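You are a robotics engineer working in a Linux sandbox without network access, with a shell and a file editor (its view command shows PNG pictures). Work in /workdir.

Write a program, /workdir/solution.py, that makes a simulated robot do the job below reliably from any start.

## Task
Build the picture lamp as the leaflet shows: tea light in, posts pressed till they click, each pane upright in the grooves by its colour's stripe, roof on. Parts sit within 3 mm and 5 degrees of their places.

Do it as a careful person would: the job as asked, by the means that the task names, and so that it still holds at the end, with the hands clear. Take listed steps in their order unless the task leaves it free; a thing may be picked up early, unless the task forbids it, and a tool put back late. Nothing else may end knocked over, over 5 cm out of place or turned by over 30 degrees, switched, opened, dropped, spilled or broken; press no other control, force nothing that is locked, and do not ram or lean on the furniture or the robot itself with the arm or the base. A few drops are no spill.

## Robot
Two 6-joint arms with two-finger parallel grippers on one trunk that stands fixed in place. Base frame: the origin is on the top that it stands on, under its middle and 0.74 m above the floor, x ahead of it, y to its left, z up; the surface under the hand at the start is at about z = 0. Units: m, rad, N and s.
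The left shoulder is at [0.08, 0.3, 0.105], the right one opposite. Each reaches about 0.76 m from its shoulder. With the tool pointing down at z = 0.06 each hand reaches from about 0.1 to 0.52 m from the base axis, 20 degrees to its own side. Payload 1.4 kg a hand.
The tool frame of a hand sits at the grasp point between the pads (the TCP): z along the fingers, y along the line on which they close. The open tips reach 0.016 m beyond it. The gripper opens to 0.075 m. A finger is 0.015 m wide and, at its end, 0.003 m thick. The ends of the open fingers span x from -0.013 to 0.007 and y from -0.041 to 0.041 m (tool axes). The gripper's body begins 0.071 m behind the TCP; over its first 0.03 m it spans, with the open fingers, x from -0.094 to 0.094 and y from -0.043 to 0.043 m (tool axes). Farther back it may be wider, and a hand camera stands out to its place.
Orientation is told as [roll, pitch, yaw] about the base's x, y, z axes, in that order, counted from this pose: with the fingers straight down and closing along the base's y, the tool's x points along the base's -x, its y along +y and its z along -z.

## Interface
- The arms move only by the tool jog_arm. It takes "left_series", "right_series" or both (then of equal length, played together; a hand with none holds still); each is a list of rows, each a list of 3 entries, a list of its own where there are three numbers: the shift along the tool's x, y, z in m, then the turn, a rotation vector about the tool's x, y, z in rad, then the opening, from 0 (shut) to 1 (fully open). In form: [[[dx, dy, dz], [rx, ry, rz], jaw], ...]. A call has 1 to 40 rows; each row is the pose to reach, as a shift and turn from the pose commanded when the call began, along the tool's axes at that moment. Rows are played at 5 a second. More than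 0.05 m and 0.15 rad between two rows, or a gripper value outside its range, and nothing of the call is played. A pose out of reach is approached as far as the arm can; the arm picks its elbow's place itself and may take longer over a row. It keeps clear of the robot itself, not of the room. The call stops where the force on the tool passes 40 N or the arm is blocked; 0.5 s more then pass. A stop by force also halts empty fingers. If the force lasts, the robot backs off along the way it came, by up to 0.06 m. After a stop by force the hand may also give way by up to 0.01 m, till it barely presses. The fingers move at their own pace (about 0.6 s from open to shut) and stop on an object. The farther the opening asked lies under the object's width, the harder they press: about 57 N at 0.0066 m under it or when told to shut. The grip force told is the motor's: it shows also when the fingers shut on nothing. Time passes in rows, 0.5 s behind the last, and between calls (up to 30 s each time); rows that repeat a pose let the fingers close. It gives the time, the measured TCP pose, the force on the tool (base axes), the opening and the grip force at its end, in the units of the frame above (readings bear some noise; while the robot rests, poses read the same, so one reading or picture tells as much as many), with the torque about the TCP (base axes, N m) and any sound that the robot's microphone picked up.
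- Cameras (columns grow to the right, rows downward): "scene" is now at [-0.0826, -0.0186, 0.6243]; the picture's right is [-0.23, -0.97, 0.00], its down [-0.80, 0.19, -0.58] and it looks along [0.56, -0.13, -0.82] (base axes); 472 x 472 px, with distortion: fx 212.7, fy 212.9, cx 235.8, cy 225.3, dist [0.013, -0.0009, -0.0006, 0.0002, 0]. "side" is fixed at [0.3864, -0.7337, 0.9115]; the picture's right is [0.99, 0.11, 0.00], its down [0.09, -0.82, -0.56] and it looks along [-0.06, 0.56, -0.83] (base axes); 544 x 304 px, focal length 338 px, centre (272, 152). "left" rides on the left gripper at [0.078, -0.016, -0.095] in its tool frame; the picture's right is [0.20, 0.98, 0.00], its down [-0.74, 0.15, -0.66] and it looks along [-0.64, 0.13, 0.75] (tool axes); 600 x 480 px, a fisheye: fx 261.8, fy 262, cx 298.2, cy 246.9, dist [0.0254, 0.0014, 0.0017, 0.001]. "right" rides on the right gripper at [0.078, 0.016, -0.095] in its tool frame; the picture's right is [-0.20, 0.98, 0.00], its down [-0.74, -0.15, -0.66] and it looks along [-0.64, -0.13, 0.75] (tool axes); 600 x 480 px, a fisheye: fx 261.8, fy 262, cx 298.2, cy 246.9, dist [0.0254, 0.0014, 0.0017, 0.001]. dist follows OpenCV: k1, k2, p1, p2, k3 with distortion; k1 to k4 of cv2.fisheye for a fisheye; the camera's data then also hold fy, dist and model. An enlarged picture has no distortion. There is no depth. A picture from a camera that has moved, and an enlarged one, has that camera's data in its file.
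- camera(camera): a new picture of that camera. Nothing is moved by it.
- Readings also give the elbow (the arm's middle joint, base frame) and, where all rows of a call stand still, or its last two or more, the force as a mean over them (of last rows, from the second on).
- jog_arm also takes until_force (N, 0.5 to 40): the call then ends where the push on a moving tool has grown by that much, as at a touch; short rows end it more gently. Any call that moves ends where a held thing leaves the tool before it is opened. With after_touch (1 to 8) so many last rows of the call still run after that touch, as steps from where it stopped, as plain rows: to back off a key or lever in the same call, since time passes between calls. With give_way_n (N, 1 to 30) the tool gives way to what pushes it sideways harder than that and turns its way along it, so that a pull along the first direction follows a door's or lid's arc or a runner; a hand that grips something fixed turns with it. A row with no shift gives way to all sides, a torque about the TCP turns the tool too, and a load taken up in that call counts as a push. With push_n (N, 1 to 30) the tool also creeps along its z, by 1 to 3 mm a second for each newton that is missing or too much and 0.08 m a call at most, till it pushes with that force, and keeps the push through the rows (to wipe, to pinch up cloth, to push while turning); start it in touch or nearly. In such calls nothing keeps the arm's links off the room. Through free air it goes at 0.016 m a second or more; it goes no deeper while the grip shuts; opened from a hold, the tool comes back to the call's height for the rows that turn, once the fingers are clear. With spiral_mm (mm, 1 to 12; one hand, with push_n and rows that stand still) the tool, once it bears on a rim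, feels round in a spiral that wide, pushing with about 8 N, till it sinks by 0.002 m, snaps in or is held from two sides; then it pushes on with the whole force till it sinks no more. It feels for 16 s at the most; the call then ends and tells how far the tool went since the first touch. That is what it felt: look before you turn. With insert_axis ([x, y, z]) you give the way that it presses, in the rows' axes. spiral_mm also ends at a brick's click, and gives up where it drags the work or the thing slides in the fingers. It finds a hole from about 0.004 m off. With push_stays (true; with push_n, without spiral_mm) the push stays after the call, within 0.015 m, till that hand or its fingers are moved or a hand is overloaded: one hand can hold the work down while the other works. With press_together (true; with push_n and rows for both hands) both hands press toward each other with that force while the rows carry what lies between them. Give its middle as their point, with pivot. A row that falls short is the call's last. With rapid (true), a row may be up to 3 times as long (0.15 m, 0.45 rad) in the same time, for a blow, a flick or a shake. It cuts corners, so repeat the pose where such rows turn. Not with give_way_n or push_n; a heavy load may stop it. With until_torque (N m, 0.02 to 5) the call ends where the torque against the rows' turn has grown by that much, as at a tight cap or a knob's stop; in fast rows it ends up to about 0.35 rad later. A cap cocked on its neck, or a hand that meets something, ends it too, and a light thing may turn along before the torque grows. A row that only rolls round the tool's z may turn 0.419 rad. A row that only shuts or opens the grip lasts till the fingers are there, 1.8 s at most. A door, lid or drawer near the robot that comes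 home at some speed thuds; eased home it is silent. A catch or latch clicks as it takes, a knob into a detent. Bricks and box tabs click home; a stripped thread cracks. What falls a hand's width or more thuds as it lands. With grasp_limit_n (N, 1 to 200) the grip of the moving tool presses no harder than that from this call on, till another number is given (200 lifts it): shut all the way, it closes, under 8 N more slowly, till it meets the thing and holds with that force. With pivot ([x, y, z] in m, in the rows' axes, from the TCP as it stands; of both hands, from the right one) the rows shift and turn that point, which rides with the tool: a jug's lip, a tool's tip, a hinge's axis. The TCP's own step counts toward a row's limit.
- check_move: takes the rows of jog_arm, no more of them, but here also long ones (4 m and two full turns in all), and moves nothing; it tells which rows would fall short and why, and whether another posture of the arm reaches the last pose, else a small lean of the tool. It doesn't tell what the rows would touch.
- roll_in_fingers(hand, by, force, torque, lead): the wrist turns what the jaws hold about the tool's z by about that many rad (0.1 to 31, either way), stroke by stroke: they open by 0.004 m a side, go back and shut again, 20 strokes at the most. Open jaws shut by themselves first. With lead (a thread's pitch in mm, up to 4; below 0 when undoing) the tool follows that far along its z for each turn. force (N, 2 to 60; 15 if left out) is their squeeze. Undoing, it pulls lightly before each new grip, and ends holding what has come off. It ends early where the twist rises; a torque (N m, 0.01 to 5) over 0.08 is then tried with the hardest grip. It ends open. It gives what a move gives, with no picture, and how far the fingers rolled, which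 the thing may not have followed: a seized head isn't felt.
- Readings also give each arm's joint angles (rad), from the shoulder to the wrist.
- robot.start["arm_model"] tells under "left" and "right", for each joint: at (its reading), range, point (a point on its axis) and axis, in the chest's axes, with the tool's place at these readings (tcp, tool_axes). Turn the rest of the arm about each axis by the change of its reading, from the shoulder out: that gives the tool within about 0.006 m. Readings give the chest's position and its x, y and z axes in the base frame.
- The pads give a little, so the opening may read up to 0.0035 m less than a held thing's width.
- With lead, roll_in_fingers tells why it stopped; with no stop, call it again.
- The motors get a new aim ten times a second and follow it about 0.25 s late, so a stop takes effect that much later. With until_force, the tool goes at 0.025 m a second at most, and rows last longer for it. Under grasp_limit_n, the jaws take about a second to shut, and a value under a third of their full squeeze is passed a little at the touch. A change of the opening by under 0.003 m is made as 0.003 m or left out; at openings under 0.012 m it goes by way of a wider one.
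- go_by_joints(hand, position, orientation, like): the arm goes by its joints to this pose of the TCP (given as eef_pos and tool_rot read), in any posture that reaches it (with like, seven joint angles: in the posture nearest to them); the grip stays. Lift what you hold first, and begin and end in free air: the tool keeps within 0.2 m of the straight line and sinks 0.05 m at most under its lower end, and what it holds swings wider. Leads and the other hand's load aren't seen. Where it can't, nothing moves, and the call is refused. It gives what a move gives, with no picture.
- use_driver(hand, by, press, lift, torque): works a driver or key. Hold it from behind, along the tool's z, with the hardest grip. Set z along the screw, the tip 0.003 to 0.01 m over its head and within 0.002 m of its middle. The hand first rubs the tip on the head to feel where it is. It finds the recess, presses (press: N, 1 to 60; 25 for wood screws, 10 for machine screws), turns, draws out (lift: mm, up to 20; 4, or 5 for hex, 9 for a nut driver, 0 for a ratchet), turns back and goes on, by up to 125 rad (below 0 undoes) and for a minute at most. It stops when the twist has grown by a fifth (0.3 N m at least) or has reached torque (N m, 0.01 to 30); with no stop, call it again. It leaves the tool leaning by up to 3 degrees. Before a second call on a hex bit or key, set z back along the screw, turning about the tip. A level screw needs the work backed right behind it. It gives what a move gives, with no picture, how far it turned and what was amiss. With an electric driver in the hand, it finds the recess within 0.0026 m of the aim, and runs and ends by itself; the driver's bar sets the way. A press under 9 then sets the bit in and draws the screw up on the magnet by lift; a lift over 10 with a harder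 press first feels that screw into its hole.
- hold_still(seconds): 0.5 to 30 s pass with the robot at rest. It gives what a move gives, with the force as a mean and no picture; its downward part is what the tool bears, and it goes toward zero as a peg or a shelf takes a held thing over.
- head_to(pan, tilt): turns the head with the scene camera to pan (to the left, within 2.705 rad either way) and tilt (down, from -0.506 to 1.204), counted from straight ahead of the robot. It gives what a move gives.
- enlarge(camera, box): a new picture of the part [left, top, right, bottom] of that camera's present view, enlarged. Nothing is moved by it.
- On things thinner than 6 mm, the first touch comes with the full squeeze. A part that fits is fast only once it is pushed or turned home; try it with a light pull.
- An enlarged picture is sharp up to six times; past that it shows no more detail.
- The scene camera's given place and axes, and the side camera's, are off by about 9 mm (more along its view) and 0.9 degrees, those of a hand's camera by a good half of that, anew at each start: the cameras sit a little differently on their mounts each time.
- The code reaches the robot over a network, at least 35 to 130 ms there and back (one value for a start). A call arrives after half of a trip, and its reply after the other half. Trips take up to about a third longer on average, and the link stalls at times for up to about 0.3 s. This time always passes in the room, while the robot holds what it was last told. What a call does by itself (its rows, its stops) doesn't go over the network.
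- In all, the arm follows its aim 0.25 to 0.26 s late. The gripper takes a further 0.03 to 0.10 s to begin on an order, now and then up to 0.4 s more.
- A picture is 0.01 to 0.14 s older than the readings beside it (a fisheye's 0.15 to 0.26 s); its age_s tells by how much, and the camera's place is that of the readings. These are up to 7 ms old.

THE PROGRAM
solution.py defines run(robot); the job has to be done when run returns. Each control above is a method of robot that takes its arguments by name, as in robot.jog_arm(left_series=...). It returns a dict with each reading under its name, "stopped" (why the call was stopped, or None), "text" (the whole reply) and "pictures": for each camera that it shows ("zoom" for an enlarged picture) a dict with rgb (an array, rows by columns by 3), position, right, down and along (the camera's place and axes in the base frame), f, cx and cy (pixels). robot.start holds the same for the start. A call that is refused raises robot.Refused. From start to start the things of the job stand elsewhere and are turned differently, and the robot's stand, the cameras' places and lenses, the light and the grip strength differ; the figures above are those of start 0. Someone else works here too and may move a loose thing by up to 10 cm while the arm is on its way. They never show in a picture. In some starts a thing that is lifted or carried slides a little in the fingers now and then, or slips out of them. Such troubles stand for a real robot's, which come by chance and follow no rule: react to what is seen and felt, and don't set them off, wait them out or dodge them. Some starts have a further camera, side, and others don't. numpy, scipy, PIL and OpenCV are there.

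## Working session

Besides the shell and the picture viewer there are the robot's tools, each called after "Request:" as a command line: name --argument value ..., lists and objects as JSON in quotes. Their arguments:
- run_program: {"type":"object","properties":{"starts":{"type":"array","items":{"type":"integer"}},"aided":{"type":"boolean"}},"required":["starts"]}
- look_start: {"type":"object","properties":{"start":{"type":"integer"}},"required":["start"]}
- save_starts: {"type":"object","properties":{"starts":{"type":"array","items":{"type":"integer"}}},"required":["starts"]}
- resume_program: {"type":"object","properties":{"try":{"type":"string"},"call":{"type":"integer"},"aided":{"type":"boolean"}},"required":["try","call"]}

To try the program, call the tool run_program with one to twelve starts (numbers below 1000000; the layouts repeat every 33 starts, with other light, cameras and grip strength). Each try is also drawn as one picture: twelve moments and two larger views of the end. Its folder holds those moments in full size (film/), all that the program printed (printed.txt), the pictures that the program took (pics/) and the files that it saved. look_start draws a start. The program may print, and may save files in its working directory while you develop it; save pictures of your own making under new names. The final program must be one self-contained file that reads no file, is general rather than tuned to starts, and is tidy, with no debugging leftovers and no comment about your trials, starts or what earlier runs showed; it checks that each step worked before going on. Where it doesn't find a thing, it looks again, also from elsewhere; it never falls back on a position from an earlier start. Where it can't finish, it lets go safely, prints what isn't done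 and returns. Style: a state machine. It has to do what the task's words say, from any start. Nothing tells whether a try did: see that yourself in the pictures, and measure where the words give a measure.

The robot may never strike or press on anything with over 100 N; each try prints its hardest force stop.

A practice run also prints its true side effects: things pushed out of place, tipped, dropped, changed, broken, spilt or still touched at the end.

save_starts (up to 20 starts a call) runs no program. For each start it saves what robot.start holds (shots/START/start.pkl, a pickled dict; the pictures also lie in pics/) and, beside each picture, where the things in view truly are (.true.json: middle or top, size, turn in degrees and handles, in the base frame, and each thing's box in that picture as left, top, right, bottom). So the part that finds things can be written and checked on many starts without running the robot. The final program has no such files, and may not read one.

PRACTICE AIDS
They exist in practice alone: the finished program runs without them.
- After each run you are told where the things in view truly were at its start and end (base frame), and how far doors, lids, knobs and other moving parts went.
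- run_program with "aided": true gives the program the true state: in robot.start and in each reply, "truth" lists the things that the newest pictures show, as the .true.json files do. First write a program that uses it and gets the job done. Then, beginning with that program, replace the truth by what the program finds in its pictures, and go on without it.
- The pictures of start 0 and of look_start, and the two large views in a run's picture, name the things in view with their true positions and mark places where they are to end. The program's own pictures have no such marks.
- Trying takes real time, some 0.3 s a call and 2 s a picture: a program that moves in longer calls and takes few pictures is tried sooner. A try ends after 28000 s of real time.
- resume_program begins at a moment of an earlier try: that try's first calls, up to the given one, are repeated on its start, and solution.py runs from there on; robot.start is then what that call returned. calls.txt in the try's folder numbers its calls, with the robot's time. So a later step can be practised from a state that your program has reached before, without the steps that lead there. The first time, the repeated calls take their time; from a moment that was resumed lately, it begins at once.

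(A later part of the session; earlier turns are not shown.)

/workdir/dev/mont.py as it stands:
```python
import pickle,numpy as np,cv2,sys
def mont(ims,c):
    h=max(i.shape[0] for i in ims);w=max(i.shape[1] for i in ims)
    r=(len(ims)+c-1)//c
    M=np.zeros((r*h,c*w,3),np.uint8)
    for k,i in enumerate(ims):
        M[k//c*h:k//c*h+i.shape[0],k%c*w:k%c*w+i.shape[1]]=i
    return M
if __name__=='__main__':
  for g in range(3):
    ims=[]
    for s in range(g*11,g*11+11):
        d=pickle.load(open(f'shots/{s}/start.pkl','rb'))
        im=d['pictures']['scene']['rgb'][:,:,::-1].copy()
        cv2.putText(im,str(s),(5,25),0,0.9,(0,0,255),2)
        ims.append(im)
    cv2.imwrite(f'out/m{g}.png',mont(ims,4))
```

Request:
run_program --starts '[9]' --aided true

```text
start 9: the program ran to its end; ended at 0 s after 10 calls; force stops 0; side effects: none; picture: runs/003_start9/film.png
truly, at the start (base frame, m): picture lamp base middle [0.225, -0.063, 0.013], turned -132.0 degrees; electric tea light middle [0.332, -0.239, 0.018], turned -134.0 degrees; red picture pane middle [0.286, -0.412, 0.054], turned -96.0 degrees; blue picture pane middle [0.205, -0.403, 0.054], turned -96.0 degrees; green picture pane middle [0.33, -0.417, 0.054], turned -96.0 degrees; yellow picture pane middle [0.247, -0.408, 0.054], turned -96.0 degrees; picture lamp roof middle [0.428, 0.117, 0.028], turned -91.0 degrees; corner post middle [0.247, 0.242, 0.06], turned -121.0 degrees; corner post middle [0.224, 0.203, 0.06], turned -121.0 degrees; corner post middle [0.201, 0.165, 0.06], turned -121.0 degrees; corner post middle [0.178, 0.126, 0.06], turned -121.0 degrees; pane holder middle [0.266, -0.41, 0.012], turned -96.0 degrees; post holder middle [0.212,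 0.184, 0.015], turned -121.0 degrees; mug middle [0.75, 0.48, 0.048], turned 47.0 degrees; picture lamp leaflet middle [0.655, -0.026, 0.133], turned -93.0 degrees
truly, at the end (base frame, m): picture lamp base middle [0.225, -0.063, 0.013], turned -132.0 degrees; electric tea light middle [0.332, -0.239, 0.018], turned -134.0 degrees; red picture pane middle [0.286, -0.412, 0.054], turned -96.0 degrees; blue picture pane middle [0.205, -0.403, 0.054], turned -96.0 degrees; green picture pane middle [0.33, -0.417, 0.054], turned -96.0 degrees; yellow picture pane middle [0.247, -0.408, 0.054], turned -96.0 degrees; picture lamp roof middle [0.428, 0.117, 0.028], turned -91.0 degrees; corner post middle [0.247, 0.242, 0.06], turned -121.0 degrees; corner post middle [0.224, 0.203, 0.06], turned -121.0 degrees; corner post middle [0.201, 0.165, 0.06], turned -121.0 degrees; corner post middle [0.178, 0.126, 0.06], turned -121.0 degrees; pane holder middle [0.266, -0.41, 0.012], turned -96.0 degrees; post holder middle [0.212, 0.184, 0.015], turned -121.0 degrees; mug middle [0.75, 0.48, 0.048], turned 47.0 degrees; picture lamp leaflet middle [0.655, -0.026, 0.133], turned -93.0 degrees
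name': 'picture lamp base', 'centre': [0.225, -0.063, 0.013], 'size': [0.14, 0.14, 0.025], 'yaw': -132.0, 'tilt': 0, 'foot_top_z': [0.0, 0.025]}
{'name': 'electric tea light', 'centre': [0.332, -0.239, 0.018], 'size': [0.038, 0.038, 0.036], 'yaw': -134.0, 'tilt': 0, 'foot_top_z': [0.0, 0.036]}
{'name': 'red picture pane', 'centre': [0.286, -0.412, 0.054], 'size': [0.087, 0.003, 0.098], 'yaw': -96.0, 'tilt': 2, 'foot_top_z': [0.005, 0.103]}
{'name': 'blue picture pane', 'centre': [0.205, -0.403, 0.054], 'size': [0.087, 0.003, 0.098], 'yaw': -96.0, 'tilt': 2, 'foot_top_z': [0.005, 0.103]}
{'name': 'green picture pane', 'centre': [0.33, -0.417, 0.054], 'size': [0.087, 0.003, 0.098], 'yaw': -96.0, 'tilt': 2, 'foot_top_z': [0.005, 0.103]}
{'name': 'yellow picture pane', 'centre': [0.247, -0.408, 0.054], 'size': [0.087, 0.003, 0.098], 'yaw': -96.0, 'tilt': 2, 'foot_top_z': [0.005, 0.103]}
{'name': 'picture lamp roof', 'centre': [0.428, 0.117, 0.028], 'size': [0.132, 0.132, 0.056], 'yaw': -91.0, 'tilt': 0, 'foot_top_z': [0.0, 0.056]}
{'name': 'corner post', 'centre': [0.247, 0.242, 0.06], 'size': [0.016, 0.016, 0.11], 'yaw': -121.0, 'tilt': 0, 'foot_top_z': [0.005, 0.115]}
{'name': 'corner post', 'centre': [0.224, 0.203, 0.06], 'size': [0.016, 0.016, 0.11], 'yaw': -121.0, 'tilt': 0, 'foot_top_z': [0.005, 0.115]}
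{'name': 'corner post', 'centre': [0.201, 0.165, 0.06], 'size': [0.016, 0.016, 0.11], 'yaw': -121.0, 'tilt': 0, 'foot_top_z': [0.005, 0.115]}
{'name': 'corner post', 'centre': [0.178, 0.126, 0.06], 'size': [0.016, 0.016, 0.11], 'yaw': -121.0, 'tilt': 0, 'foot_top_z': [0.005, 0.115]}
{'name': 'pane holder', 'centre': [0.266, -0.41, 0.012], 'size': [0.11, 0.16, 0.024], 'yaw': -96.0, 'tilt': 0, 'foot_top_z': [0.0, 0.024]}
{'name': 'post holder', 'centre': [0.212, 0.184, 0.015], 'size': [0.19, 0.06, 0.03], 'yaw': -121.0, 'tilt': 0, 'foot_top_z': [0.0, 0.03]}
{'name': 'mug', 'centre': [0.75, 0.48, 0.048], 'size': [0.116, 0.078, 0.095], 'yaw': 47.0, 'tilt': 0, 'foot_top_z': [0.0, 0.095], 'handles': [[0.787, 0.52, 0.056]]}
{'name': 'picture lamp leaflet', 'centre': [0.655, -0.026, 0.133], 'size': [0.42, 0.193, 0.265], 'yaw': -93.0, 'tilt': 0, 'foot_top_z': [0.0, 0.265]}
2.50 times; it has an f, cx and cy of its own
{'position': array([-0.0954, -0.0141,  0.6115]), 'right': array([-0.2141, -0.9768,  0.    ]), 'down': array([-0.885 ,  0.194 , -0.4234]), 'along': array([ 0.4135, -0.0907, -0.906 ]), 'f': 602.8, 'cx': 386.6, 'cy': 614.3, 'age_s': 0.039} (472, 472, 3)
```

```bash
cd /workdir; ls runs/003_start9 runs/003_start9/pics; cat runs/003_start9/calls.txt; python3 -c "
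import sys; sys.path.insert(0,'dev')
from mont import *
import glob
fs=sorted(glob.glob('runs/003_start9/pics/*zoom*.png'))
print(fs)
cv2.imwrite('out/a.png',mont([cv2.imread(f) for f in fs[1:5]],2))
cv2.imwrite('out/b.png',mont([cv2.imread(f) for f in fs[5:]],3))
"
```

```text
runs/003_start9:
calls.txt
film
film.png
pics
printed.txt
solution.py

runs/003_start9/pics:
000_left.json
000_left.png
000_right.json
000_right.png
000_scene.json
000_scene.png
000_side.json
000_side.png
001_zoom.json
001_zoom.png
002_zoom.json
002_zoom.png
003_zoom.json
003_zoom.png
004_zoom.json
004_zoom.png
005_zoom.json
005_zoom.png
006_zoom.json
006_zoom.png
007_zoom.json
007_zoom.png
008_zoom.json
008_zoom.png
009_zoom.json
009_zoom.png
010_zoom.json
010_zoom.png
1 0.1 s enlarge
2 0.1 s enlarge
3 0.1 s enlarge
4 0.2 s enlarge
5 0.2 s enlarge
6 0.3 s enlarge
7 0.3 s enlarge
8 0.4 s enlarge
9 0.4 s enlarge
10 0.5 s enlarge
['runs/003_start9/pics/001_zoom.png', 'runs/003_start9/pics/002_zoom.png', 'runs/003_start9/pics/003_zoom.png', 'runs/003_start9/pics/004_zoom.png', 'runs/003_start9/pics/005_zoom.png', 'runs/003_start9/pics/006_zoom.png', 'runs/003_start9/pics/007_zoom.png', 'runs/003_start9/pics/008_zoom.png', 'runs/003_start9/pics/009_zoom.png', 'runs/003_start9/pics/010_zoom.png']
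```

View /workdir/out/a.png

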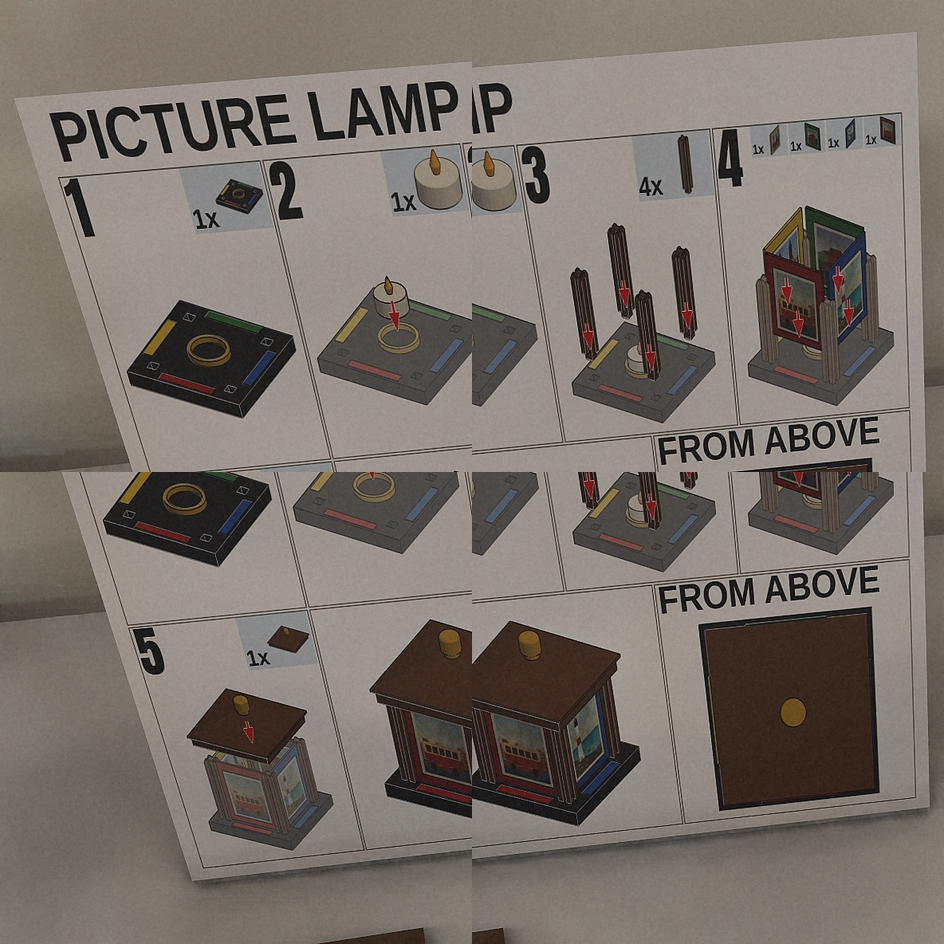

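View /workdir/out/b.png

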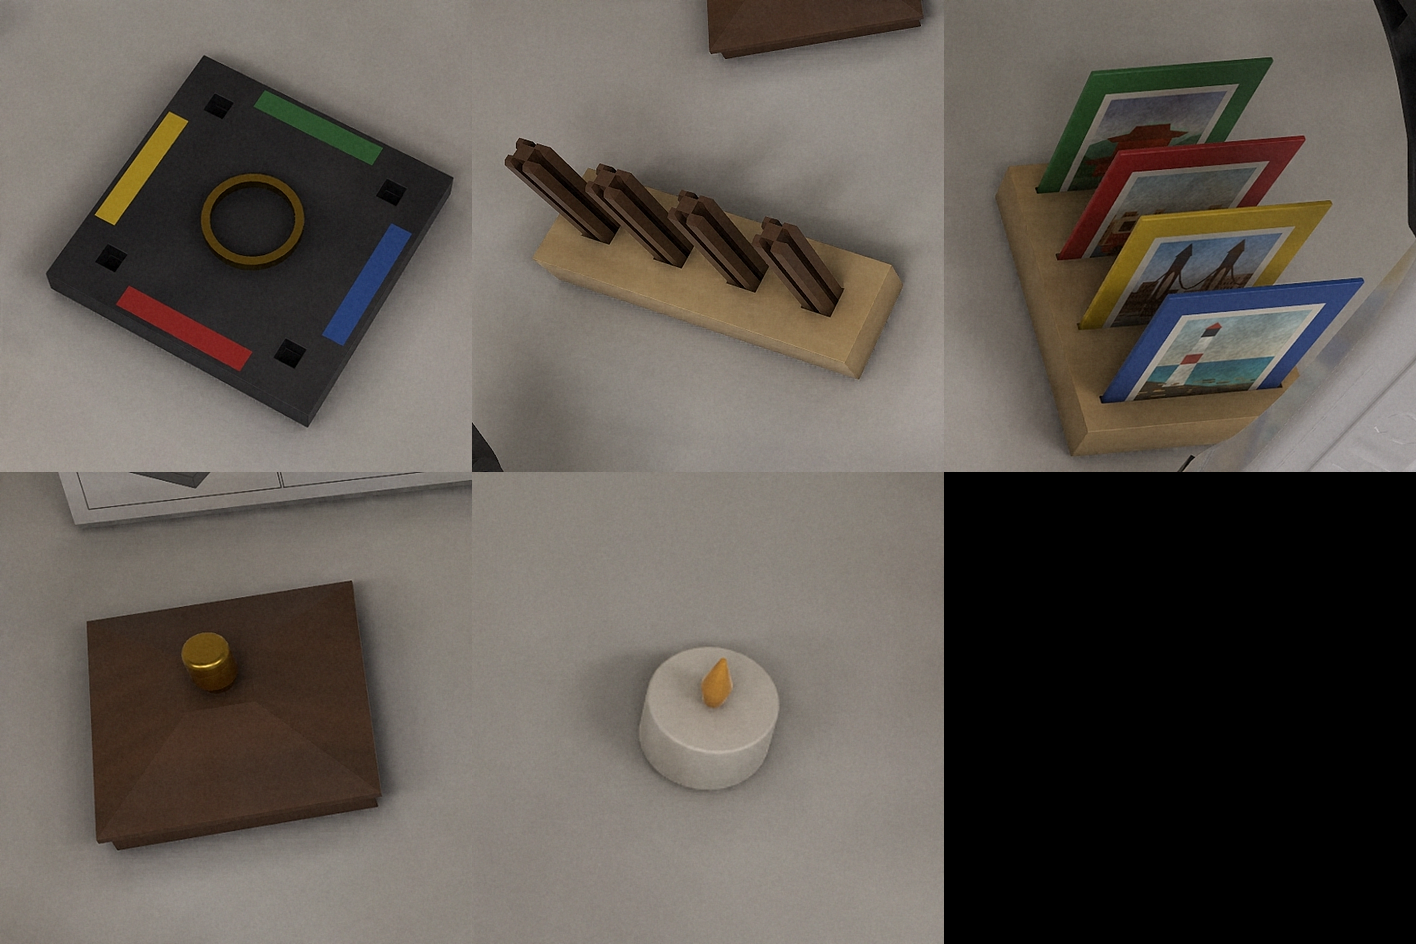

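```bash
cd /workdir; cat > solution.py <<'E'
import numpy as np, time, os, sys
def run(robot):
    print(os.getcwd(), os.listdir('.'), os.path.exists('/workdir/dev'), os.cpu_count(), sys.version)
    t=time.time()
    r=robot.jog_arm(right_series=[[[0,0,-0.03],[0,0,0],1],[[0,0,-0.06],[0,0,0],1]])
    print(time.time()-t, r['text'], list(r.keys()), list(r['pictures'].keys()))
    t=time.time()
    r=robot.hold_still(seconds=1)
    print(time.time()-t, r['text'])
    for i in range(10):
        t=time.time()
        r=robot.jog_arm(right_series=[[[-0.001,0,0],[0,0,0],1]])
        print(round(time.time()-t,2), r['time_s'], r['right_eef_pos'], r['right_tool_rot'], r['right_joint angles'], r['right_force'])
    for i in range(10):
        t=time.time()
        r=robot.jog_arm(right_series=[[[0.001,0,0],[0,0,0],1]])
        print(round(time.time()-t,2), r['time_s'], r['right_eef_pos'], r['right_tool_rot'], r['right_joint angles'], r['right_force'])
    t=time.time()
    r=robot.check_move(right_series=[[[-0.3,0,0],[0,0,0],1]])
    print(time.time()-t, r)
    t=time.time()
    r=robot.camera(camera='right')
    print(time.time()-t, r['text'], r.keys())
    t=time.time()
    r=robot.enlarge(camera='right',box=[200,150,400,310])
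    print(time.time()-t, r['text'], {k:v for k,v in r['pictures']['zoom'].items() if k!='rgb'}, r['pictures']['zoom']['rgb'].shape)
    r=robot.enlarge(camera='right',box=[400,50,500,130])
    print(time.time()-t, r['text'], {k:v for k,v in r['pictures']['zoom'].items() if k!='rgb'}, r['pictures']['zoom']['rgb'].shape)
    r=robot.head_to(pan=0.1,tilt=1.0)
    print(r['text'], r['pictures'].keys())
E
```

```text
(no output)
```

Request:
run_program --starts '[8]'

```text
start 8: the program ran to its end; ended at 19 s after 27 calls; force stops 0; side effects: none; picture: runs/004_start8/film.png
truly, at the start (base frame, m): picture lamp base middle [0.462, -0.121, 0.013], turned 166.0 degrees; electric tea light middle [0.208, -0.071, 0.018], turned 149.0 degrees; red picture pane middle [0.232, -0.323, 0.054], turned -84.0 degrees; blue picture pane middle [0.151, -0.331, 0.054], turned -84.0 degrees; green picture pane middle [0.276, -0.319, 0.054], turned -84.0 degrees; yellow picture pane middle [0.193, -0.327, 0.054], turned -84.0 degrees; picture lamp roof middle [0.499, 0.156, 0.028], turned 6.0 degrees; corner post middle [0.219, 0.225, 0.06], turned -92.0 degrees; corner post middle [0.217, 0.18, 0.06], turned -92.0 degrees; corner post middle [0.215, 0.135, 0.06], turned -92.0 degrees; corner post middle [0.214, 0.09, 0.06], turned -92.0 degrees; pane holder middle [0.212, -0.325, 0.012], turned -84.0 degrees; post holder middle [0.216, 0.157, 0.015], turned -92.0 degrees; picture lamp leaflet middle [0.688, -0.107, 0.133], turned -95.0 degrees; snake plant middle [0.629, -0.655, 0.25], turned -75.0 degrees; mug middle [0.76, 0.558, 0.048], turned 45.0 degrees
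truly, at the end (base frame, m): picture lamp base middle [0.462, -0.121, 0.013], turned 166.0 degrees; electric tea light middle [0.208, -0.071, 0.018], turned 149.0 degrees; red picture pane middle [0.232, -0.323, 0.054], turned -84.0 degrees; blue picture pane middle [0.151, -0.331, 0.054], turned -84.0 degrees; green picture pane middle [0.276, -0.319, 0.054], turned -84.0 degrees; yellow picture pane middle [0.193, -0.327, 0.054], turned -84.0 degrees; picture lamp roof middle [0.499, 0.156, 0.028], turned 6.0 degrees; corner post middle [0.219, 0.225, 0.06], turned -92.0 degrees; corner post middle [0.217, 0.18, 0.06], turned -92.0 degrees; corner post middle [0.215, 0.135, 0.06], turned -92.0 degrees; corner post middle [0.214, 0.09, 0.06], turned -92.0 degrees; pane holder middle [0.212, -0.325, 0.012], turned -84.0 degrees; post holder middle [0.216, 0.157, 0.015], turned -92.0 degrees; picture lamp leaflet middle [0.688, -0.107, 0.133], turned -95.0 degrees; snake plant middle [0.629, -0.655, 0.25], turned -75.0 degrees; mug middle [0.76, 0.558, 0.048], turned 45.0 degrees
, 0.01] [7.4, 0.3, 2.3]
0.55 14.7 [0.3992, -0.2974, 0.1536] [0.003, -0.012, -0.005] [0.005, 0.443, 0.0, 1.164, 1.522, 1.567, 0.01] [6.3, 0.2, 2.3]
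0.56 15.5 [0.3981, -0.2973, 0.1533] [0.003, -0.012, -0.005] [0.005, 0.438, 0.0, 1.173, 1.518, 1.567, 0.01] [6.7, 0.3, 3.1]
0.71 16.3 [0.3966, -0.2971, 0.1536] [0.003, -0.012, -0.005] [0.005, 0.431, 0.0, 1.182, 1.517, 1.567, 0.01] [4.0, 0.2, 2.2]
1.11 17.1 [0.3961, -0.2971, 0.1531] [0.003, -0.01, -0.005] [0.005, 0.429, 0.0, 1.185, 1.515, 1.567, 0.01] [0.4, 0.2, -1.3]
0.89 17.8 [0.3956, -0.2979, 0.153] [0.004, -0.012, -0.007] [0.003, 0.426, 0.0, 1.192, 1.511, 1.567, 0.009] [5.8, 0.8, 3.1]
0.18822717666625977 {'stopped': None, 'text': 'right hand would fall short: row 1 (row 1: joint 4 at its end (1 is at the shoulder); short by 0.286 m and 0.0 rad; no clear posture reaches the last pose from here)', 'right hand would fall short': 'row 1 (row 1: joint 4 at its end (1 is at the shoulder); short by 0.286 m and 0.0 rad; no clear posture reaches the last pose from here)', 'pictures': {}}
1.014683723449707 taken dict_keys(['stopped', 'text', 'taken', 'pictures'])
0.792468786239624 2.74 times; it has an f, cx and cy of its own {'position': array([ 0.3156, -0.2809,  0.2465]), 'right': array([0.2084, 0.978 , 0.0049]), 'down': array([ 0.7297, -0.1589,  0.6651]), 'along': array([ 0.6513, -0.135 , -0.7467]), 'f': 716.2, 'cx': 294.0, 'cy': 353.1, 'age_s': 0.196} (600, 600, 3)
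1.528625726699829 2.90 times; it has an f, cx and cy of its own {'position': array([ 0.3152, -0.2807,  0.2469]), 'right': array([0.2081, 0.9781, 0.005 ]), 'down': array([ 0.7296, -0.1586,  0.6653]), 'along': array([ 0.6515, -0.1348, -0.7465]), 'f': 759.6, 'cx': -331.8, 'cy': 944.4, 'age_s': 0.209} (600, 600, 3)
time_s: 19.4
left_eef_pos: [0.3985, 0.2968, 0.1316]
left_tool_rot: [-0.005, -0.003, 0.003]
left_force: [0.1, 0.1, -1.3]
left_wrist_torque: [0.03, -0.05, -0.01]
left_opening: 0.0752
left_grasp_force: 0.0
left_joint angles: [0.005, 0.433, 0.0, 1.269, 1.436, 1.566, 0.009]
left_elbow: [0.1911, 0.2991, 0.3451]
right_eef_pos: [0.3951, -0.2977, 0.1533]
right_tool_rot: [0.004, -0.012, -0.006]
right_force: [5.0, -0.1, 3.5]
right_wrist_torque: [0.03, 0.03, 0.01]
right_opening: 0.0752
right_grasp_force: 0.1
right_joint angles: [0.003, 0.424, 0.0, 1.194, 1.511, 1.567, 0.01]
right_elbow: [0.1889, -0.2988, 0.346]
chest position: [0.0002, -0.0002, 0.1049]
chest axes: [[1.0, 0.0, 0.0], [0.0, 1.0, 0.0], [0.0, 0.0, 1.0]]
head pan, tilt: [0.099, 1.002] dict_keys([])
```

```bash
cd /workdir; cat runs/004_start8/printed.txt | head -75; ls runs/004_start8/pics
```

```text
/workdir/runs/004_start8 ['.link', 'solution.py', 'printed.txt', 'pics'] True 2 3.13.15 (main, Aug  5 2026, 12:25:43) [GCC 15.3.0]
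1.125054121017456 time_s: 0.8
left_eef_pos: [0.3985, 0.2968, 0.1316]
left_tool_rot: [-0.005, -0.003, 0.003]
left_force: [-1.4, -0.2, -0.6]
left_wrist_torque: [-0.02, -0.01, -0.02]
left_opening: 0.0752
left_grasp_force: 0.0
left_joint angles: [0.005, 0.433, 0.0, 1.269, 1.436, 1.566, 0.009]
left_elbow: [0.1911, 0.2991, 0.3451]
right_eef_pos: [0.3985, -0.2976, 0.1555]
right_tool_rot: [0.003, -0.014, -0.005]
right_force: [4.1, 0.2, 1.4]
right_wrist_torque: [-0.01, 0.0, 0.0]
right_opening: 0.0752
right_grasp_force: 0.0
right_joint angles: [0.003, 0.442, 0.0, 1.161, 1.527, 1.567, 0.01]
right_elbow: [0.193, -0.299, 0.344]
right hand out of reach, approached as far as the arm can: row 1 (row 1: joint 4 at its end (1 is at the shoulder); short by 0.005 m and 0.0 rad)
right joints allow a turn about the tool's z of: [2.094, -2.094]
chest position: [0.0002, -0.0002, 0.1049]
chest axes: [[1.0, 0.0, 0.0], [0.0, 1.0, 0.0], [0.0, 0.0, 1.0]]
head pan, tilt: [-0.215, 0.892] ['stopped', 'text', 'time_s', 'left_eef_pos', 'left_tool_rot', 'left_force', 'left_wrist_torque', 'left_opening', 'left_grasp_force', 'left_joint angles', 'left_elbow', 'right_eef_pos', 'right_tool_rot', 'right_force', 'right_wrist_torque', 'right_opening', 'right_grasp_force', 'right_joint angles', 'right_elbow', 'right hand out of reach, approached as far as the arm can', "right joints allow a turn about the tool's z of", 'chest position', 'chest axes', 'head pan, tilt', 'pictures'] []
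1.8142735958099365 time_s: 2.3
left_eef_pos: [0.3985, 0.2968, 0.1316]
left_tool_rot: [-0.005, -0.003, 0.003]
left_force: [-1.3, -0.6, 0.1]
left_mean force: [-0.37, -0.01, -0.27]
left_wrist_torque: [0.02, 0.0, 0.04]
left_opening: 0.0752
left_grasp_force: 0.1
left_joint angles: [0.005, 0.433, 0.0, 1.269, 1.436, 1.566, 0.009]
left_elbow: [0.1911, 0.2991, 0.3451]
right_eef_pos: [0.3982, -0.2976, 0.1555]
right_tool_rot: [0.004, -0.012, -0.005]
right_force: [3.9, -0.2, 1.7]
right_mean force: [4.23, -0.09, 1.8]
right_wrist_torque: [0.0, -0.01, 0.01]
right_opening: 0.0752
right_grasp_force: 0.1
right_joint angles: [0.003, 0.442, 0.0, 1.161, 1.527, 1.567, 0.01]
right_elbow: [0.193, -0.299, 0.344]
chest position: [0.0002, -0.0002, 0.1049]
chest axes: [[1.0, 0.0, 0.0], [0.0, 1.0, 0.0], [0.0, 0.0, 1.0]]
head pan, tilt: [-0.215, 0.892]
0.87 3.1 [0.3986, -0.2975, 0.1555] [0.004, -0.014, -0.005] [0.005, 0.442, 0.0, 1.159, 1.527, 1.567, 0.01] [-3.9, -0.3, -3.1]
0.98 3.9 [0.4001, -0.2978, 0.1559] [0.004, -0.016, -0.005] [0.003, 0.447, 0.0, 1.15, 1.529, 1.567, 0.01] [-6.2, 0.1, -2.1]
1.0 4.7 [0.4007, -0.2977, 0.155] [0.004, -0.014, -0.005] [0.005, 0.45, 0.0, 1.147, 1.531, 1.567, 0.01] [-7.7, -0.2, -3.2]
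0.95 5.5 [0.4023, -0.2976, 0.1555] [0.004, -0.014, -0.005] [0.005, 0.457, 0.0, 1.138, 1.532, 1.567, 0.01] [-5.3, 0.3, -3.3]
1.03 6.2 [0.4026, -0.2975, 0.1548] [0.004, -0.014, -0.005] [0.005, 0.459, 0.0, 1.138, 1.532, 1.567, 0.01] [-3.6, 0.4, -0.2]
0.57 7.0 [0.4034, -0.2978, 0.1548] [0.004, -0.016, -0.005] [0.005, 0.461, 0.0, 1.133, 1.532, 1.567, 0.01] [-5.9, 0.4, -3.1]
0.56 7.8 [0.4042, -0.2978, 0.1542] [0.004, -0.016, -0.005] [0.003, 0.464, 0.0, 1.129, 1.532, 1.567, 0.01] [-6.0, 0.4, -2.3]
0.54 8.5 [0.4055, -0.2976, 0.1547] [0.004, -0.017, -0.005] [0.003, 0.468, 0.0, 1.122, 1.534, 1.567, 0.01] [-6.1, 0.3, -2.4]
0.59 9.3 [0.4055, -0.2976, 0.1547] [0.004, -0.017, -0.005] [0.003, 0.468, 0.0, 1.122, 1.534, 1.567, 0.01] [-4.5, -0.2, -2.8]
0.59 10.1 [0.4052, -0.2973, 0.1539] [0.004, -0.016, -0.005] [0.005, 0.468, 0.0, 1.126, 1.531, 1.567, 0.01] [2.6, -0.6, 2.4]
0.63 10.9 [0.405, -0.2972, 0.1538] [0.004, -0.016, -0.005] [0.005, 0.468, 0.0, 1.127, 1.531, 1.567, 0.01] [4.6, 0.1, 1.9]
0.82 11.6 [0.4039, -0.2982, 0.1544] [0.004, -0.014, -0.007] [0.003, 0.464, 0.0, 1.131, 1.532, 1.567, 0.01] [5.6, 0.4, 2.4]
0.6 12.4 [0.4023, -0.2976, 0.1535] [0.003, -0.01, -0.005] [0.003, 0.459, 0.0, 1.141, 1.529, 1.567, 0.01] [5.3, 0.5, 2.7]
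0.59 13.2 [0.4016, -0.2974, 0.1538] [0.003, -0.01, -0.005] [0.005, 0.456, 0.0, 1.147, 1.529, 1.567, 0.01] [7.7, -0.2, 2.7]
0.8 13.9 [0.4003, -0.2974, 0.1536] [0.003, -0.012, -0.005] [0.005, 0.449, 0.0, 1.155, 1.525, 1.567, 0.01] [7.4, 0.3, 2.3]
0.55 14.7 [0.3992, -0.2974, 0.1536] [0.003, -0.012, -0.005] [0.005, 0.443, 0.0, 1.164, 1.522, 1.567, 0.01] [6.3, 0.2, 2.3]
0.56 15.5 [0.3981, -0.2973, 0.1533] [0.003, -0.012, -0.005] [0.005, 0.438, 0.0, 1.173, 1.518, 1.567, 0.01] [6.7, 0.3, 3.1]
0.71 16.3 [0.3966, -0.2971, 0.1536] [0.003, -0.012, -0.005] [0.005, 0.431, 0.0, 1.182, 1.517, 1.567, 0.01] [4.0, 0.2, 2.2]
1.11 17.1 [0.3961, -0.2971, 0.1531] [0.003, -0.01, -0.005] [0.005, 0.429, 0.0, 1.185, 1.515, 1.567, 0.01] [0.4, 0.2, -1.3]
0.89 17.8 [0.3956, -0.2979, 0.153] [0.004, -0.012, -0.007] [0.003, 0.426, 0.0, 1.192, 1.511, 1.567, 0.009] [5.8, 0.8, 3.1]
0.18822717666625977 {'stopped': None, 'text': 'right hand would fall short: row 1 (row 1: joint 4 at its end (1 is at the shoulder); short by 0.286 m and 0.0 rad; no clear posture reaches the last pose from here)', 'right hand would fall short': 'row 1 (row 1: joint 4 at its end (1 is at the shoulder); short by 0.286 m and 0.0 rad; no clear posture reaches the last pose from here)', 'pictures': {}}
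1.014683723449707 taken dict_keys(['stopped', 'text', 'taken', 'pictures'])
0.792468786239624 2.74 times; it has an f, cx and cy of its own {'position': array([ 0.3156, -0.2809,  0.2465]), 'right': array([0.2084, 0.978 , 0.0049]), 'down': array([ 0.7297, -0.1589,  0.6651]), 'along': array([ 0.6513, -0.135 , -0.7467]), 'f': 716.2, 'cx': 294.0, 'cy': 353.1, 'age_s': 0.196} (600, 600, 3)
1.528625726699829 2.90 times; it has an f, cx and cy of its own {'position': array([ 0.3152, -0.2807,  0.2469]), 'right': array([0.2081, 0.9781, 0.005 ]), 'down': array([ 0.7296, -0.1586,  0.6653]), 'along': array([ 0.6515, -0.1348, -0.7465]), 'f': 759.6, 'cx': -331.8, 'cy': 944.4, 'age_s': 0.209} (600, 600, 3)
time_s: 19.4
left_eef_pos: [0.3985, 0.2968, 0.1316]
left_tool_rot: [-0.005, -0.003, 0.003]
left_force: [0.1, 0.1, -1.3]
left_wrist_torque: [0.03, -0.05, -0.01]
left_opening: 0.0752
000_left.json
000_left.png
000_right.json
000_right.png
000_scene.json
000_scene.png
000_side.json
000_side.png
027_right.json
027_right.png
028_zoom.json
028_zoom.png
029_zoom.json
029_zoom.png
```

```bash
cd /workdir; cat > dev/kin.py <<'E'
import numpy as np
from scipy.spatial.transform import Rotation

def rot(v):
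    return Rotation.from_rotvec(v).as_matrix()
def rotvec(R):
    return Rotation.from_matrix(R).as_rotvec()
def rx(a):
    c,s=np.cos(a),np.sin(a); return np.array([[1,0,0],[0,c,-s],[0,s,c]])
def ry(a):
    c,s=np.cos(a),np.sin(a); return np.array([[c,0,s],[0,1,0],[-s,0,c]])
def rz(a):
    c,s=np.cos(a),np.sin(a); return np.array([[c,-s,0],[s,c,0],[0,0,1]])
def pose(p=(0,0,0),R=None):
    T=np.eye(4); T[:3,3]=p
    if R is not None: T[:3,:3]=R
    return T
def inv(T):
    return pose(-T[:3,:3].T@T[:3,3],T[:3,:3].T)
def apply(T,P):
    return np.asarray(P)@T[:3,:3].T+T[:3,3]
DOWN=np.diag([-1.,1,-1])
def read_pose(r,side):
    return pose(r[side+'_eef_pos'],Rotation.from_euler('xyz',r[side+'_tool_rot']).as_matrix()@DOWN)
UPPER,FORE,BEND,WRIST,OFF=0.264,0.25224,0.2402,0.0739,0.02
HAND=np.array([0.0440,0,0.1663])
LO=np.array([-2.58,-1.536,0.035,-1.536,-1.536,-2.059]); HI=np.array([2.58,2.059,3.054,1.536,1.536,2.059])
def shoulder(side): return np.array([0.06,0.3 if side=='left' else -0.3,0.105])
def chain(side,q):
    Z=rz(q[0]); up=np.array([0,0,1.])
    s=shoulder(side)+Z@[OFF,0,0]
    e=s+Z@ry(q[1])@up*UPPER
    w=e+Z@ry(q[1]+q[2]-BEND)@up*FORE
    A=Z@ry(q[1]+q[2]+q[3])
    h=w+A@up*WRIST
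    R=A@rx(q[4])@rz(q[5])
    return s,e,w,h,pose(h+R@HAND,R)
def fk(side,q): return chain(side,q)[4]
def ik(side,T):
    R=T[:3,:3]; h=T[:3,3]-R@HAND-shoulder(side)
    yaw=np.arctan2(h[1],h[0]); M=rz(-yaw)@R
    lean=np.arcsin(np.clip(-M[1,2],-1,1)); pitch=np.arctan2(M[0,2],M[2,2])
    if pitch<-np.pi/2: pitch+=2*np.pi
    roll=np.arctan2(M[1,0],M[1,1])
    x=np.hypot(h[0],h[1])-OFF-WRIST*np.sin(pitch); z=h[2]-WRIST*np.cos(pitch)
    c=(x*x+z*z-UPPER**2-FORE**2)/(2*UPPER*FORE)
    if abs(c)>1: return None
    b=np.arccos(c)
    a=np.arctan2(x,z)-np.arctan2(FORE*np.sin(b),UPPER+FORE*c)
    return np.array([yaw,a,b+BEND,pitch-a-b-BEND,lean,roll])
def margin(q):
    if q is None: return -9
    m=np.minimum(q-LO,HI-q); m[2]=min(m[2],q[2]-BEND-0.25)
    return m.min()
E
cat > dev/t.py <<'E'
import sys; sys.path.insert(0,'/workdir/dev')
from kin import *
import pickle
np.set_printoptions(precision=4,suppress=True,linewidth=200)
for s in [0,5,9,10,30]:
    d=pickle.load(open(f'/workdir/shots/{s}/start.pkl','rb'))
    for side in ['left','right']:
        m=d['arm_model'][side]
        T=pose(np.array(m['tcp'])+[0,0,0.105],np.array(m['tool_axes']).T)
        q=ik(side,T); a=np.array(m['at'])[[0,1,3,4,5,6]]; a[4]-=np.pi/2
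        P=np.array(m['point']);A=np.array(m['axis'])
        print(side,q,a, np.array(m['tool_axes'])@(np.array(m['tcp'])-P[6]), np.array(m['tool_axes'])@(np.array(m['tcp'])-P[5]),np.array(m['tool_axes'])@A[6], np.abs(read_pose(d,side)-T).max())
E
python3 dev/t.py
```

```text
left [-0.004   0.4338  1.267   1.4394  0.0057 -0.0093] [ 0.004   0.4339  1.2668  1.4396 -0.0058  0.0092] [ 0.0441 -0.      0.1309] [0.0835 0.0004 0.1663] [-0.  0. -1.] 0.0007061107206629835
right [-0.9761  0.0348  1.7665  1.3356  0.0087 -0.9708] [-0.9762  0.0349  1.7661  1.3357  0.0087 -0.9708] [0.044 0.    0.131] [0.0663 0.0326 0.1662] [ 0.0001 -0.      1.0001] 0.001499964000064801
left [ 0.8334  0.0665  1.7376  1.3317 -0.0096  0.8291] [-0.8334  0.0667  1.7373  1.3319  0.0096 -0.829 ] [ 0.044  -0.      0.1309] [ 0.0707 -0.0292  0.1662] [ 0.     -0.     -0.9999] 0.0013301538185288065
right [-0.6297  0.0091  1.7951  1.3337  0.0009 -0.6395] [-0.6297  0.0091  1.7947  1.334   0.0009 -0.6397] [0.044 0.    0.131] [0.0757 0.0236 0.1663] [ 0. -0.  1.] 0.001099981333365866
left [-0.0047  0.4345  1.2653  1.4356  0.0041 -0.0078] [ 0.0045  0.4342  1.2654  1.4357 -0.004   0.0077] [ 0.0439 -0.      0.131 ] [0.0834 0.0002 0.1663] [-0.      0.     -1.0001] 0.0008118552845383436
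right [-0.8242  0.0683  1.732   1.3434  0.0105 -0.821 ] [-0.8241  0.0682  1.7317  1.3437  0.0105 -0.821 ] [0.044 0.    0.131] [0.0709 0.0289 0.1663] [0.0001 0.0001 0.9999] 0.0003729378912362604
left [ 0.9713  0.0359  1.8136  1.2946 -0.0058  0.9695] [-0.9713  0.036   1.8134  1.2947  0.0058 -0.9695] [0.044 0.    0.131] [ 0.0663 -0.0326  0.1663] [ 0. -0. -1.] 0.0008039148284060618
right [ 0.2002  0.0664  1.7363  1.3351 -0.005   0.2041] [ 0.2002  0.0663  1.7361  1.3354 -0.0051  0.2042] [ 0.044 -0.     0.131] [ 0.0826 -0.0081  0.1663] [0. 0. 1.] 0.001214921248866047
left [-0.005   0.4361  1.2532  1.4547  0.0039 -0.008 ] [ 0.0051  0.4362  1.2528  1.4551 -0.0038  0.008 ] [ 0.044  -0.0001  0.131 ] [0.0835 0.0003 0.1663] [-0. -0. -1.] 0.0005120262832163987
right [-1.0293  0.0216  1.7768  1.3382  0.0082 -1.0227] [-1.0292  0.0215  1.7768  1.3383  0.0082 -1.0226] [ 0.044  -0.0001  0.131 ] [0.0646 0.0337 0.1663] [0.     0.0001 1.0001] 0.0013372008605968665
```

```bash
cd /workdir; cat > dev/mo.py <<'E'
import pickle
from kin import *
import cv2
np.set_printoptions(precision=4,suppress=True,linewidth=200)
class Cam:
    def __init__(s,p):
        s.p=p; s.rgb=p.get('rgb')
        R=np.array([p['right'],p['down'],p['along']],float).T
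        U,_,V=np.linalg.svd(R)
        s.T=pose(p['position'],U@V)
        s.f=np.array([p['f'],p.get('fy',p['f'])]); s.c=np.array([p['cx'],p['cy']])
        s.model=p.get('model'); s.k=p.get('dist')
    def pix(s,P):
        P=np.asarray(P,float)
        if s.model=='fisheye':
            r=np.hypot(P[...,0],P[...,1])+1e-12; t=np.arctan2(r,P[...,2]); k=s.k
            d=t*(1+k[0]*t**2+k[1]*t**4+k[2]*t**6+k[3]*t**8)
            xy=P[...,:2]*(d/r)[...,None]
        else:
            xy=P[...,:2]/P[...,2:]
            if s.model=='radial':
                k=s.k; x,y=xy[...,0],xy[...,1]; r=x*x+y*y; g=1+k[0]*r+k[1]*r*r+k[4]*r**3
                xy=np.stack([x*g+2*k[2]*x*y+k[3]*(r+2*x*x),y*g+k[2]*(r+2*y*y)+2*k[3]*x*y],-1)
        return xy*s.f+s.c
    def project(s,P): return s.pix(apply(inv(s.T),P))
class Rig:
    def __init__(s,robot):
        s.robot=robot; s.r=robot.start
        s.cmd={a:read_pose(s.r,a) for a in ('left','right')}
        s.jaw={a:min(1,s.r[a+'_opening']/0.075) for a in s.cmd}
        s.lens={}; s.mount={}
        pics=robot.start['pictures']
        for a in ('left','right','scene'):
            if a not in pics: pics[a]=robot.camera(camera=a)['pictures'][a]
            s.lens[a]=Cam(pics[a])
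        for a in s.cmd: s.mount[a]=inv(s.cmd[a])@s.lens[a].T
        s.log=[]
    def read(s,a): return read_pose(s.r,a)
    def rows(s,a,Ts,jaw=None,**kw):
        if jaw is not None: s.jaw[a]=jaw
        for i in range(0,len(Ts),40):
            rows=[]
            for T in Ts[i:i+40]:
                D=inv(s.cmd[a])@T
                rows.append([D[:3,3].tolist(),rotvec(D[:3,:3]).tolist(),float(s.jaw[a])])
            s.r=s.robot.jog_arm(**{a+'_series':rows},**kw)
            s.cmd[a]=T
            bad=s.r['stopped'] or any('out of reach' in k for k in s.r)
            if bad:
                print('STOP',s.r['stopped'],[(k,v) for k,v in s.r.items() if 'out of reach' in k]); s.cmd[a]=s.read(a); break
        return s.r
    def goto(s,a,T,step=0.04,**kw):
        q0,q1=ik(a,s.cmd[a]),ik(a,T)
        assert margin(q1)>0,(q1,margin(q1))
        n=1
        while True:
            Ts=[fk(a,q0+(q1-q0)*k/n) for k in range(n+1)]
            if all(np.linalg.norm(B[:3,3]-A[:3,3])<step and np.linalg.norm(rotvec(A[:3,:3].T@B[:3,:3]))<step*3.3 for A,B in zip(Ts,Ts[1:])): break
            n+=1
        return s.rows(a,Ts[1:],**kw)
    def line(s,a,T,step=0.03,**kw):
        A=s.cmd[a]; w=rotvec(A[:3,:3].T@T[:3,:3]); d=T[:3,3]-A[:3,3]
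        n=int(max(np.linalg.norm(d)/step,np.linalg.norm(w)/step/3.3))+1
        return s.rows(a,[pose(A[:3,3]+d*k/n,A[:3,:3]@rot(w*k/n)) for k in range(1,n+1)],**kw)
    def zoom(s,c,P,tag='',pad=0):
        L=s.lens[c]
        T=L.T if c=='scene' else s.read(c)@s.mount[c]
        uv=L.pix(apply(inv(T),P)); h,w=L.rgb.shape[:2]
        lo=np.clip(uv.min(0)-pad,0,[w-1,h-1]); hi=np.clip(uv.max(0)+pad,0,[w-1,h-1])
        r=s.robot.enlarge(camera=c,box=[int(lo[0]),int(lo[1]),int(hi[0])+1,int(hi[1])+1])
        s.log.append(dict(tag=tag,cam=c,pic=r['pictures']['zoom'],r={k:v for k,v in s.r.items() if k not in('pictures','arm_model')},truth=r.get('truth')))
        return Cam(r['pictures']['zoom'])
    def shot(s,c,tag=''):
        r=s.robot.camera(camera=c)
        s.log.append(dict(tag=tag,cam=c,pic=r['pictures'][c],r={k:v for k,v in s.r.items() if k not in('pictures','arm_model')},truth=r.get('truth')))
    def save(s): pickle.dump(s.log,open('log.pkl','wb'))
def cube(c,h):
    return np.array(c)+np.array([[x,y,z] for x in(-1,1) for y in(-1,1) for z in(-1,1)])*h
def tool(p,yaw,tilt,roll=0):
    return pose(p,rz(yaw)@ry(-tilt)@DOWN@rz(roll))
def view_pose(rig,a,target,dist,az,el,roll=0,off=0.25):
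    """camera at dist from target, looking along azimuth az, el from vertical; ray lies off rad from tool z"""
    R=rz(az)@ry(-(el-off))@DOWN@rz(roll)
    ray=np.array([np.cos(az)*np.sin(el),np.sin(az)*np.sin(el),-np.cos(el)])
    c=np.array(target)-ray*dist
    return pose(c-R@rig.mount[a][:3,3],R)
def things(t):
    return t['things'] if isinstance(t,dict) else t
E
cat > solution.py <<'E'
import sys; sys.path.insert(0,'/workdir/dev')
from mo import *
def run(robot):
    g=Rig(robot)
    th={t['name']:t for t in things(robot.start['truth'])}
    def up(a):
        q=ik(a,g.cmd[a]); q[1:]=[0.0,1.45,1.1,0,0]
        g.goto(a,fk(a,q))
    def survey(a,name,half,dist,views,z=None):
        c=np.array(th[name]['centre']); d=c-shoulder(a); az0=np.arctan2(d[1],d[0])
        for daz,el in views:
            T=view_pose(g,a,c,dist,az0+daz,el)
            q=ik(a,T)
            if margin(q)<0.03 or T[2,3]<0.14: print(name,daz,el,'no',q,T[2,3]); continue
            g.goto(a,T); g.r=robot.hold_still(seconds=0.5)
            g.zoom(a,cube(c,half),name,10)
    up('left');up('right')
    V=[(0,0.6),(0.7,0.6),(1.3,0.6),(0.5,0.35),(0,0.3),(-0.5,0.35),(-1.3,0.6),(-0.7,0.6),(0,0.8)]
    survey('right','picture lamp base',[0.09,0.09,0.013],0.26,V)
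    up('right')
    survey('right','electric tea light',[0.03,0.03,0.02],0.25,[(0,0.3),(1.0,0.6),(-1,0.6)])
    up('right')
    survey('right','pane holder',[0.09,0.09,0.06],0.3,[(0,0.6),(1.0,0.6),(-1,0.6)])
    up('right')
    survey('left','post holder',[0.09,0.09,0.07],0.3,[(0,0.6),(1.0,0.6),(-1,0.6),(0,0.4)])
    up('left')
    survey('left','picture lamp roof',[0.08,0.08,0.03],0.26,[(0,0.6),(0.8,0.6),(-0.8,0.6),(0,0.8)])
    up('left')
    survey('left','picture lamp base',[0.09,0.09,0.013],0.26,V)
    up('left')
    a='left'
    for roll in (-1.57,0,1.57):
        T=tool([0.25,0.05,0.22],-0.9,1.0,roll)
        g.goto(a,T); g.r=robot.hold_still(seconds=0.5)
        g.zoom('scene',apply(T,cube([0,0,-0.08],[0.1,0.1,0.12])),'hand')
    g.save()
E
```

```text
(no output)
```

Request:
run_program --starts '[9]' --aided true

```text
start 9: the program ran to its end; ended at 97 s after 83 calls; force stops 0; side effects: none; picture: runs/005_start9/film.png
truly, at the start (base frame, m): picture lamp base middle [0.225, -0.063, 0.013], turned -132.0 degrees; electric tea light middle [0.332, -0.239, 0.018], turned -134.0 degrees; red picture pane middle [0.286, -0.412, 0.054], turned -96.0 degrees; blue picture pane middle [0.205, -0.403, 0.054], turned -96.0 degrees; green picture pane middle [0.33, -0.417, 0.054], turned -96.0 degrees; yellow picture pane middle [0.247, -0.408, 0.054], turned -96.0 degrees; picture lamp roof middle [0.428, 0.117, 0.028], turned -91.0 degrees; corner post middle [0.247, 0.242, 0.06], turned -121.0 degrees; corner post middle [0.224, 0.203, 0.06], turned -121.0 degrees; corner post middle [0.201, 0.165, 0.06], turned -121.0 degrees; corner post middle [0.178, 0.126, 0.06], turned -121.0 degrees; pane holder middle [0.266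, -0.41, 0.012], turned -96.0 degrees; post holder middle [0.212, 0.184, 0.015], turned -121.0 degrees; mug middle [0.75, 0.48, 0.048], turned 47.0 degrees; picture lamp leaflet middle [0.655, -0.026, 0.133], turned -93.0 degrees
truly, at the end (base frame, m): picture lamp base middle [0.225, -0.063, 0.013], turned -132.0 degrees; electric tea light middle [0.332, -0.239, 0.018], turned -134.0 degrees; red picture pane middle [0.286, -0.412, 0.054], turned -96.0 degrees; blue picture pane middle [0.205, -0.403, 0.054], turned -96.0 degrees; green picture pane middle [0.33, -0.417, 0.054], turned -96.0 degrees; yellow picture pane middle [0.247, -0.408, 0.054], turned -96.0 degrees; picture lamp roof middle [0.428, 0.117, 0.028], turned -91.0 degrees; corner post middle [0.247, 0.242, 0.06], turned -121.0 degrees; corner post middle [0.224, 0.203, 0.06], turned -121.0 degrees; corner post middle [0.201, 0.165, 0.06], turned -121.0 degrees; corner post middle [0.178, 0.126, 0.06], turned -121.0 degrees; post holder middle [0.212, 0.184, 0.015], turned -121.0 degrees; pane holder middle [0.266, -0.41, 0.012], turned -96.0 degrees; picture lamp leaflet middle [0.655, -0.026, 0.133], turned -93.0 degrees; snake plant middle [0.669, -0.737, 0.25], turned -73.0 degrees
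pane holder 1.0 0.6 no [-0.8431 -0.1793  1.6756  1.5665 -0.3414 -1.3391] 0.19787772077117538
pane holder -1 0.6 no [-0.1772 -0.3013  1.7658  1.5844  0.338   1.2975] 0.19787772077117538
post holder 1.0 0.6 no [-1.0607 -0.4217  1.8273  1.6771 -0.3452 -1.3985] 0.20026359883347344
post holder -1 0.6 no [-0.2162 -0.3166  1.7649  1.6442  0.3467  1.427 ] 0.20026359883347344
post holder 0 0.4 no [-0.572  -0.305   1.7234  1.5736  0.0119  0.079 ] 0.20923186174738662
picture lamp base 1.3 0.6 no [-1.2809  0.409   1.1489  1.5349 -0.3467 -1.4282] 0.16525017423708638
picture lamp base 0.5 0.35 no [-1.084   0.6221  0.8044  1.6245 -0.0425 -0.4379] 0.17069635297691843
picture lamp base 0 0.3 no None 0.17060912521079646
picture lamp base -0.5 0.35 no [-1.1419  0.7247  0.6283  1.7008  0.0481  0.5001] 0.17069635297691843
picture lamp base -1.3 0.6 no [-0.9976  0.5591  0.9226  1.6147  0.3472  1.4386] 0.16525017423708638
```

```bash
cd /workdir; cat > dev/show.py <<'E'
import sys,pickle,glob; sys.path.insert(0,'/workdir/dev')
from mont import *
run=sorted(glob.glob(f'/workdir/runs/{sys.argv[1]}*'))[-1]
L=pickle.load(open(run+'/log.pkl','rb'))
if len(sys.argv)==2:
    for i,l in enumerate(L): print(i,l['tag'],l['cam'])
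else:
    idx=eval(sys.argv[2]); c=int(sys.argv[3]) if len(sys.argv)>3 else 3
    ims=[]
    for i in idx:
        im=L[i]['pic']['rgb'][:,:,::-1].copy(); cv2.putText(im,f"{i} {L[i]['tag']}",(5,15),0,0.5,(0,0,255),1); ims.append(im)
    cv2.imwrite('/workdir/out/a.png',mont(ims,c))
E
python3 dev/show.py 005 | tr '\n' ';'; python3 dev/show.py 005 "[0,4,9,12,13,16]"
```

```text
0 picture lamp base right;1 picture lamp base right;2 picture lamp base right;3 picture lamp base right;4 picture lamp base right;5 picture lamp base right;6 picture lamp base right;7 picture lamp base right;8 picture lamp base right;9 electric tea light right;10 electric tea light right;11 electric tea light right;12 pane holder right;13 post holder left;14 picture lamp roof left;15 picture lamp roof left;16 picture lamp roof left;17 picture lamp roof left;18 picture lamp base left;19 picture lamp base left;20 picture lamp base left;21 picture lamp base left;22 hand scene;23 hand scene;24 hand scene;
```

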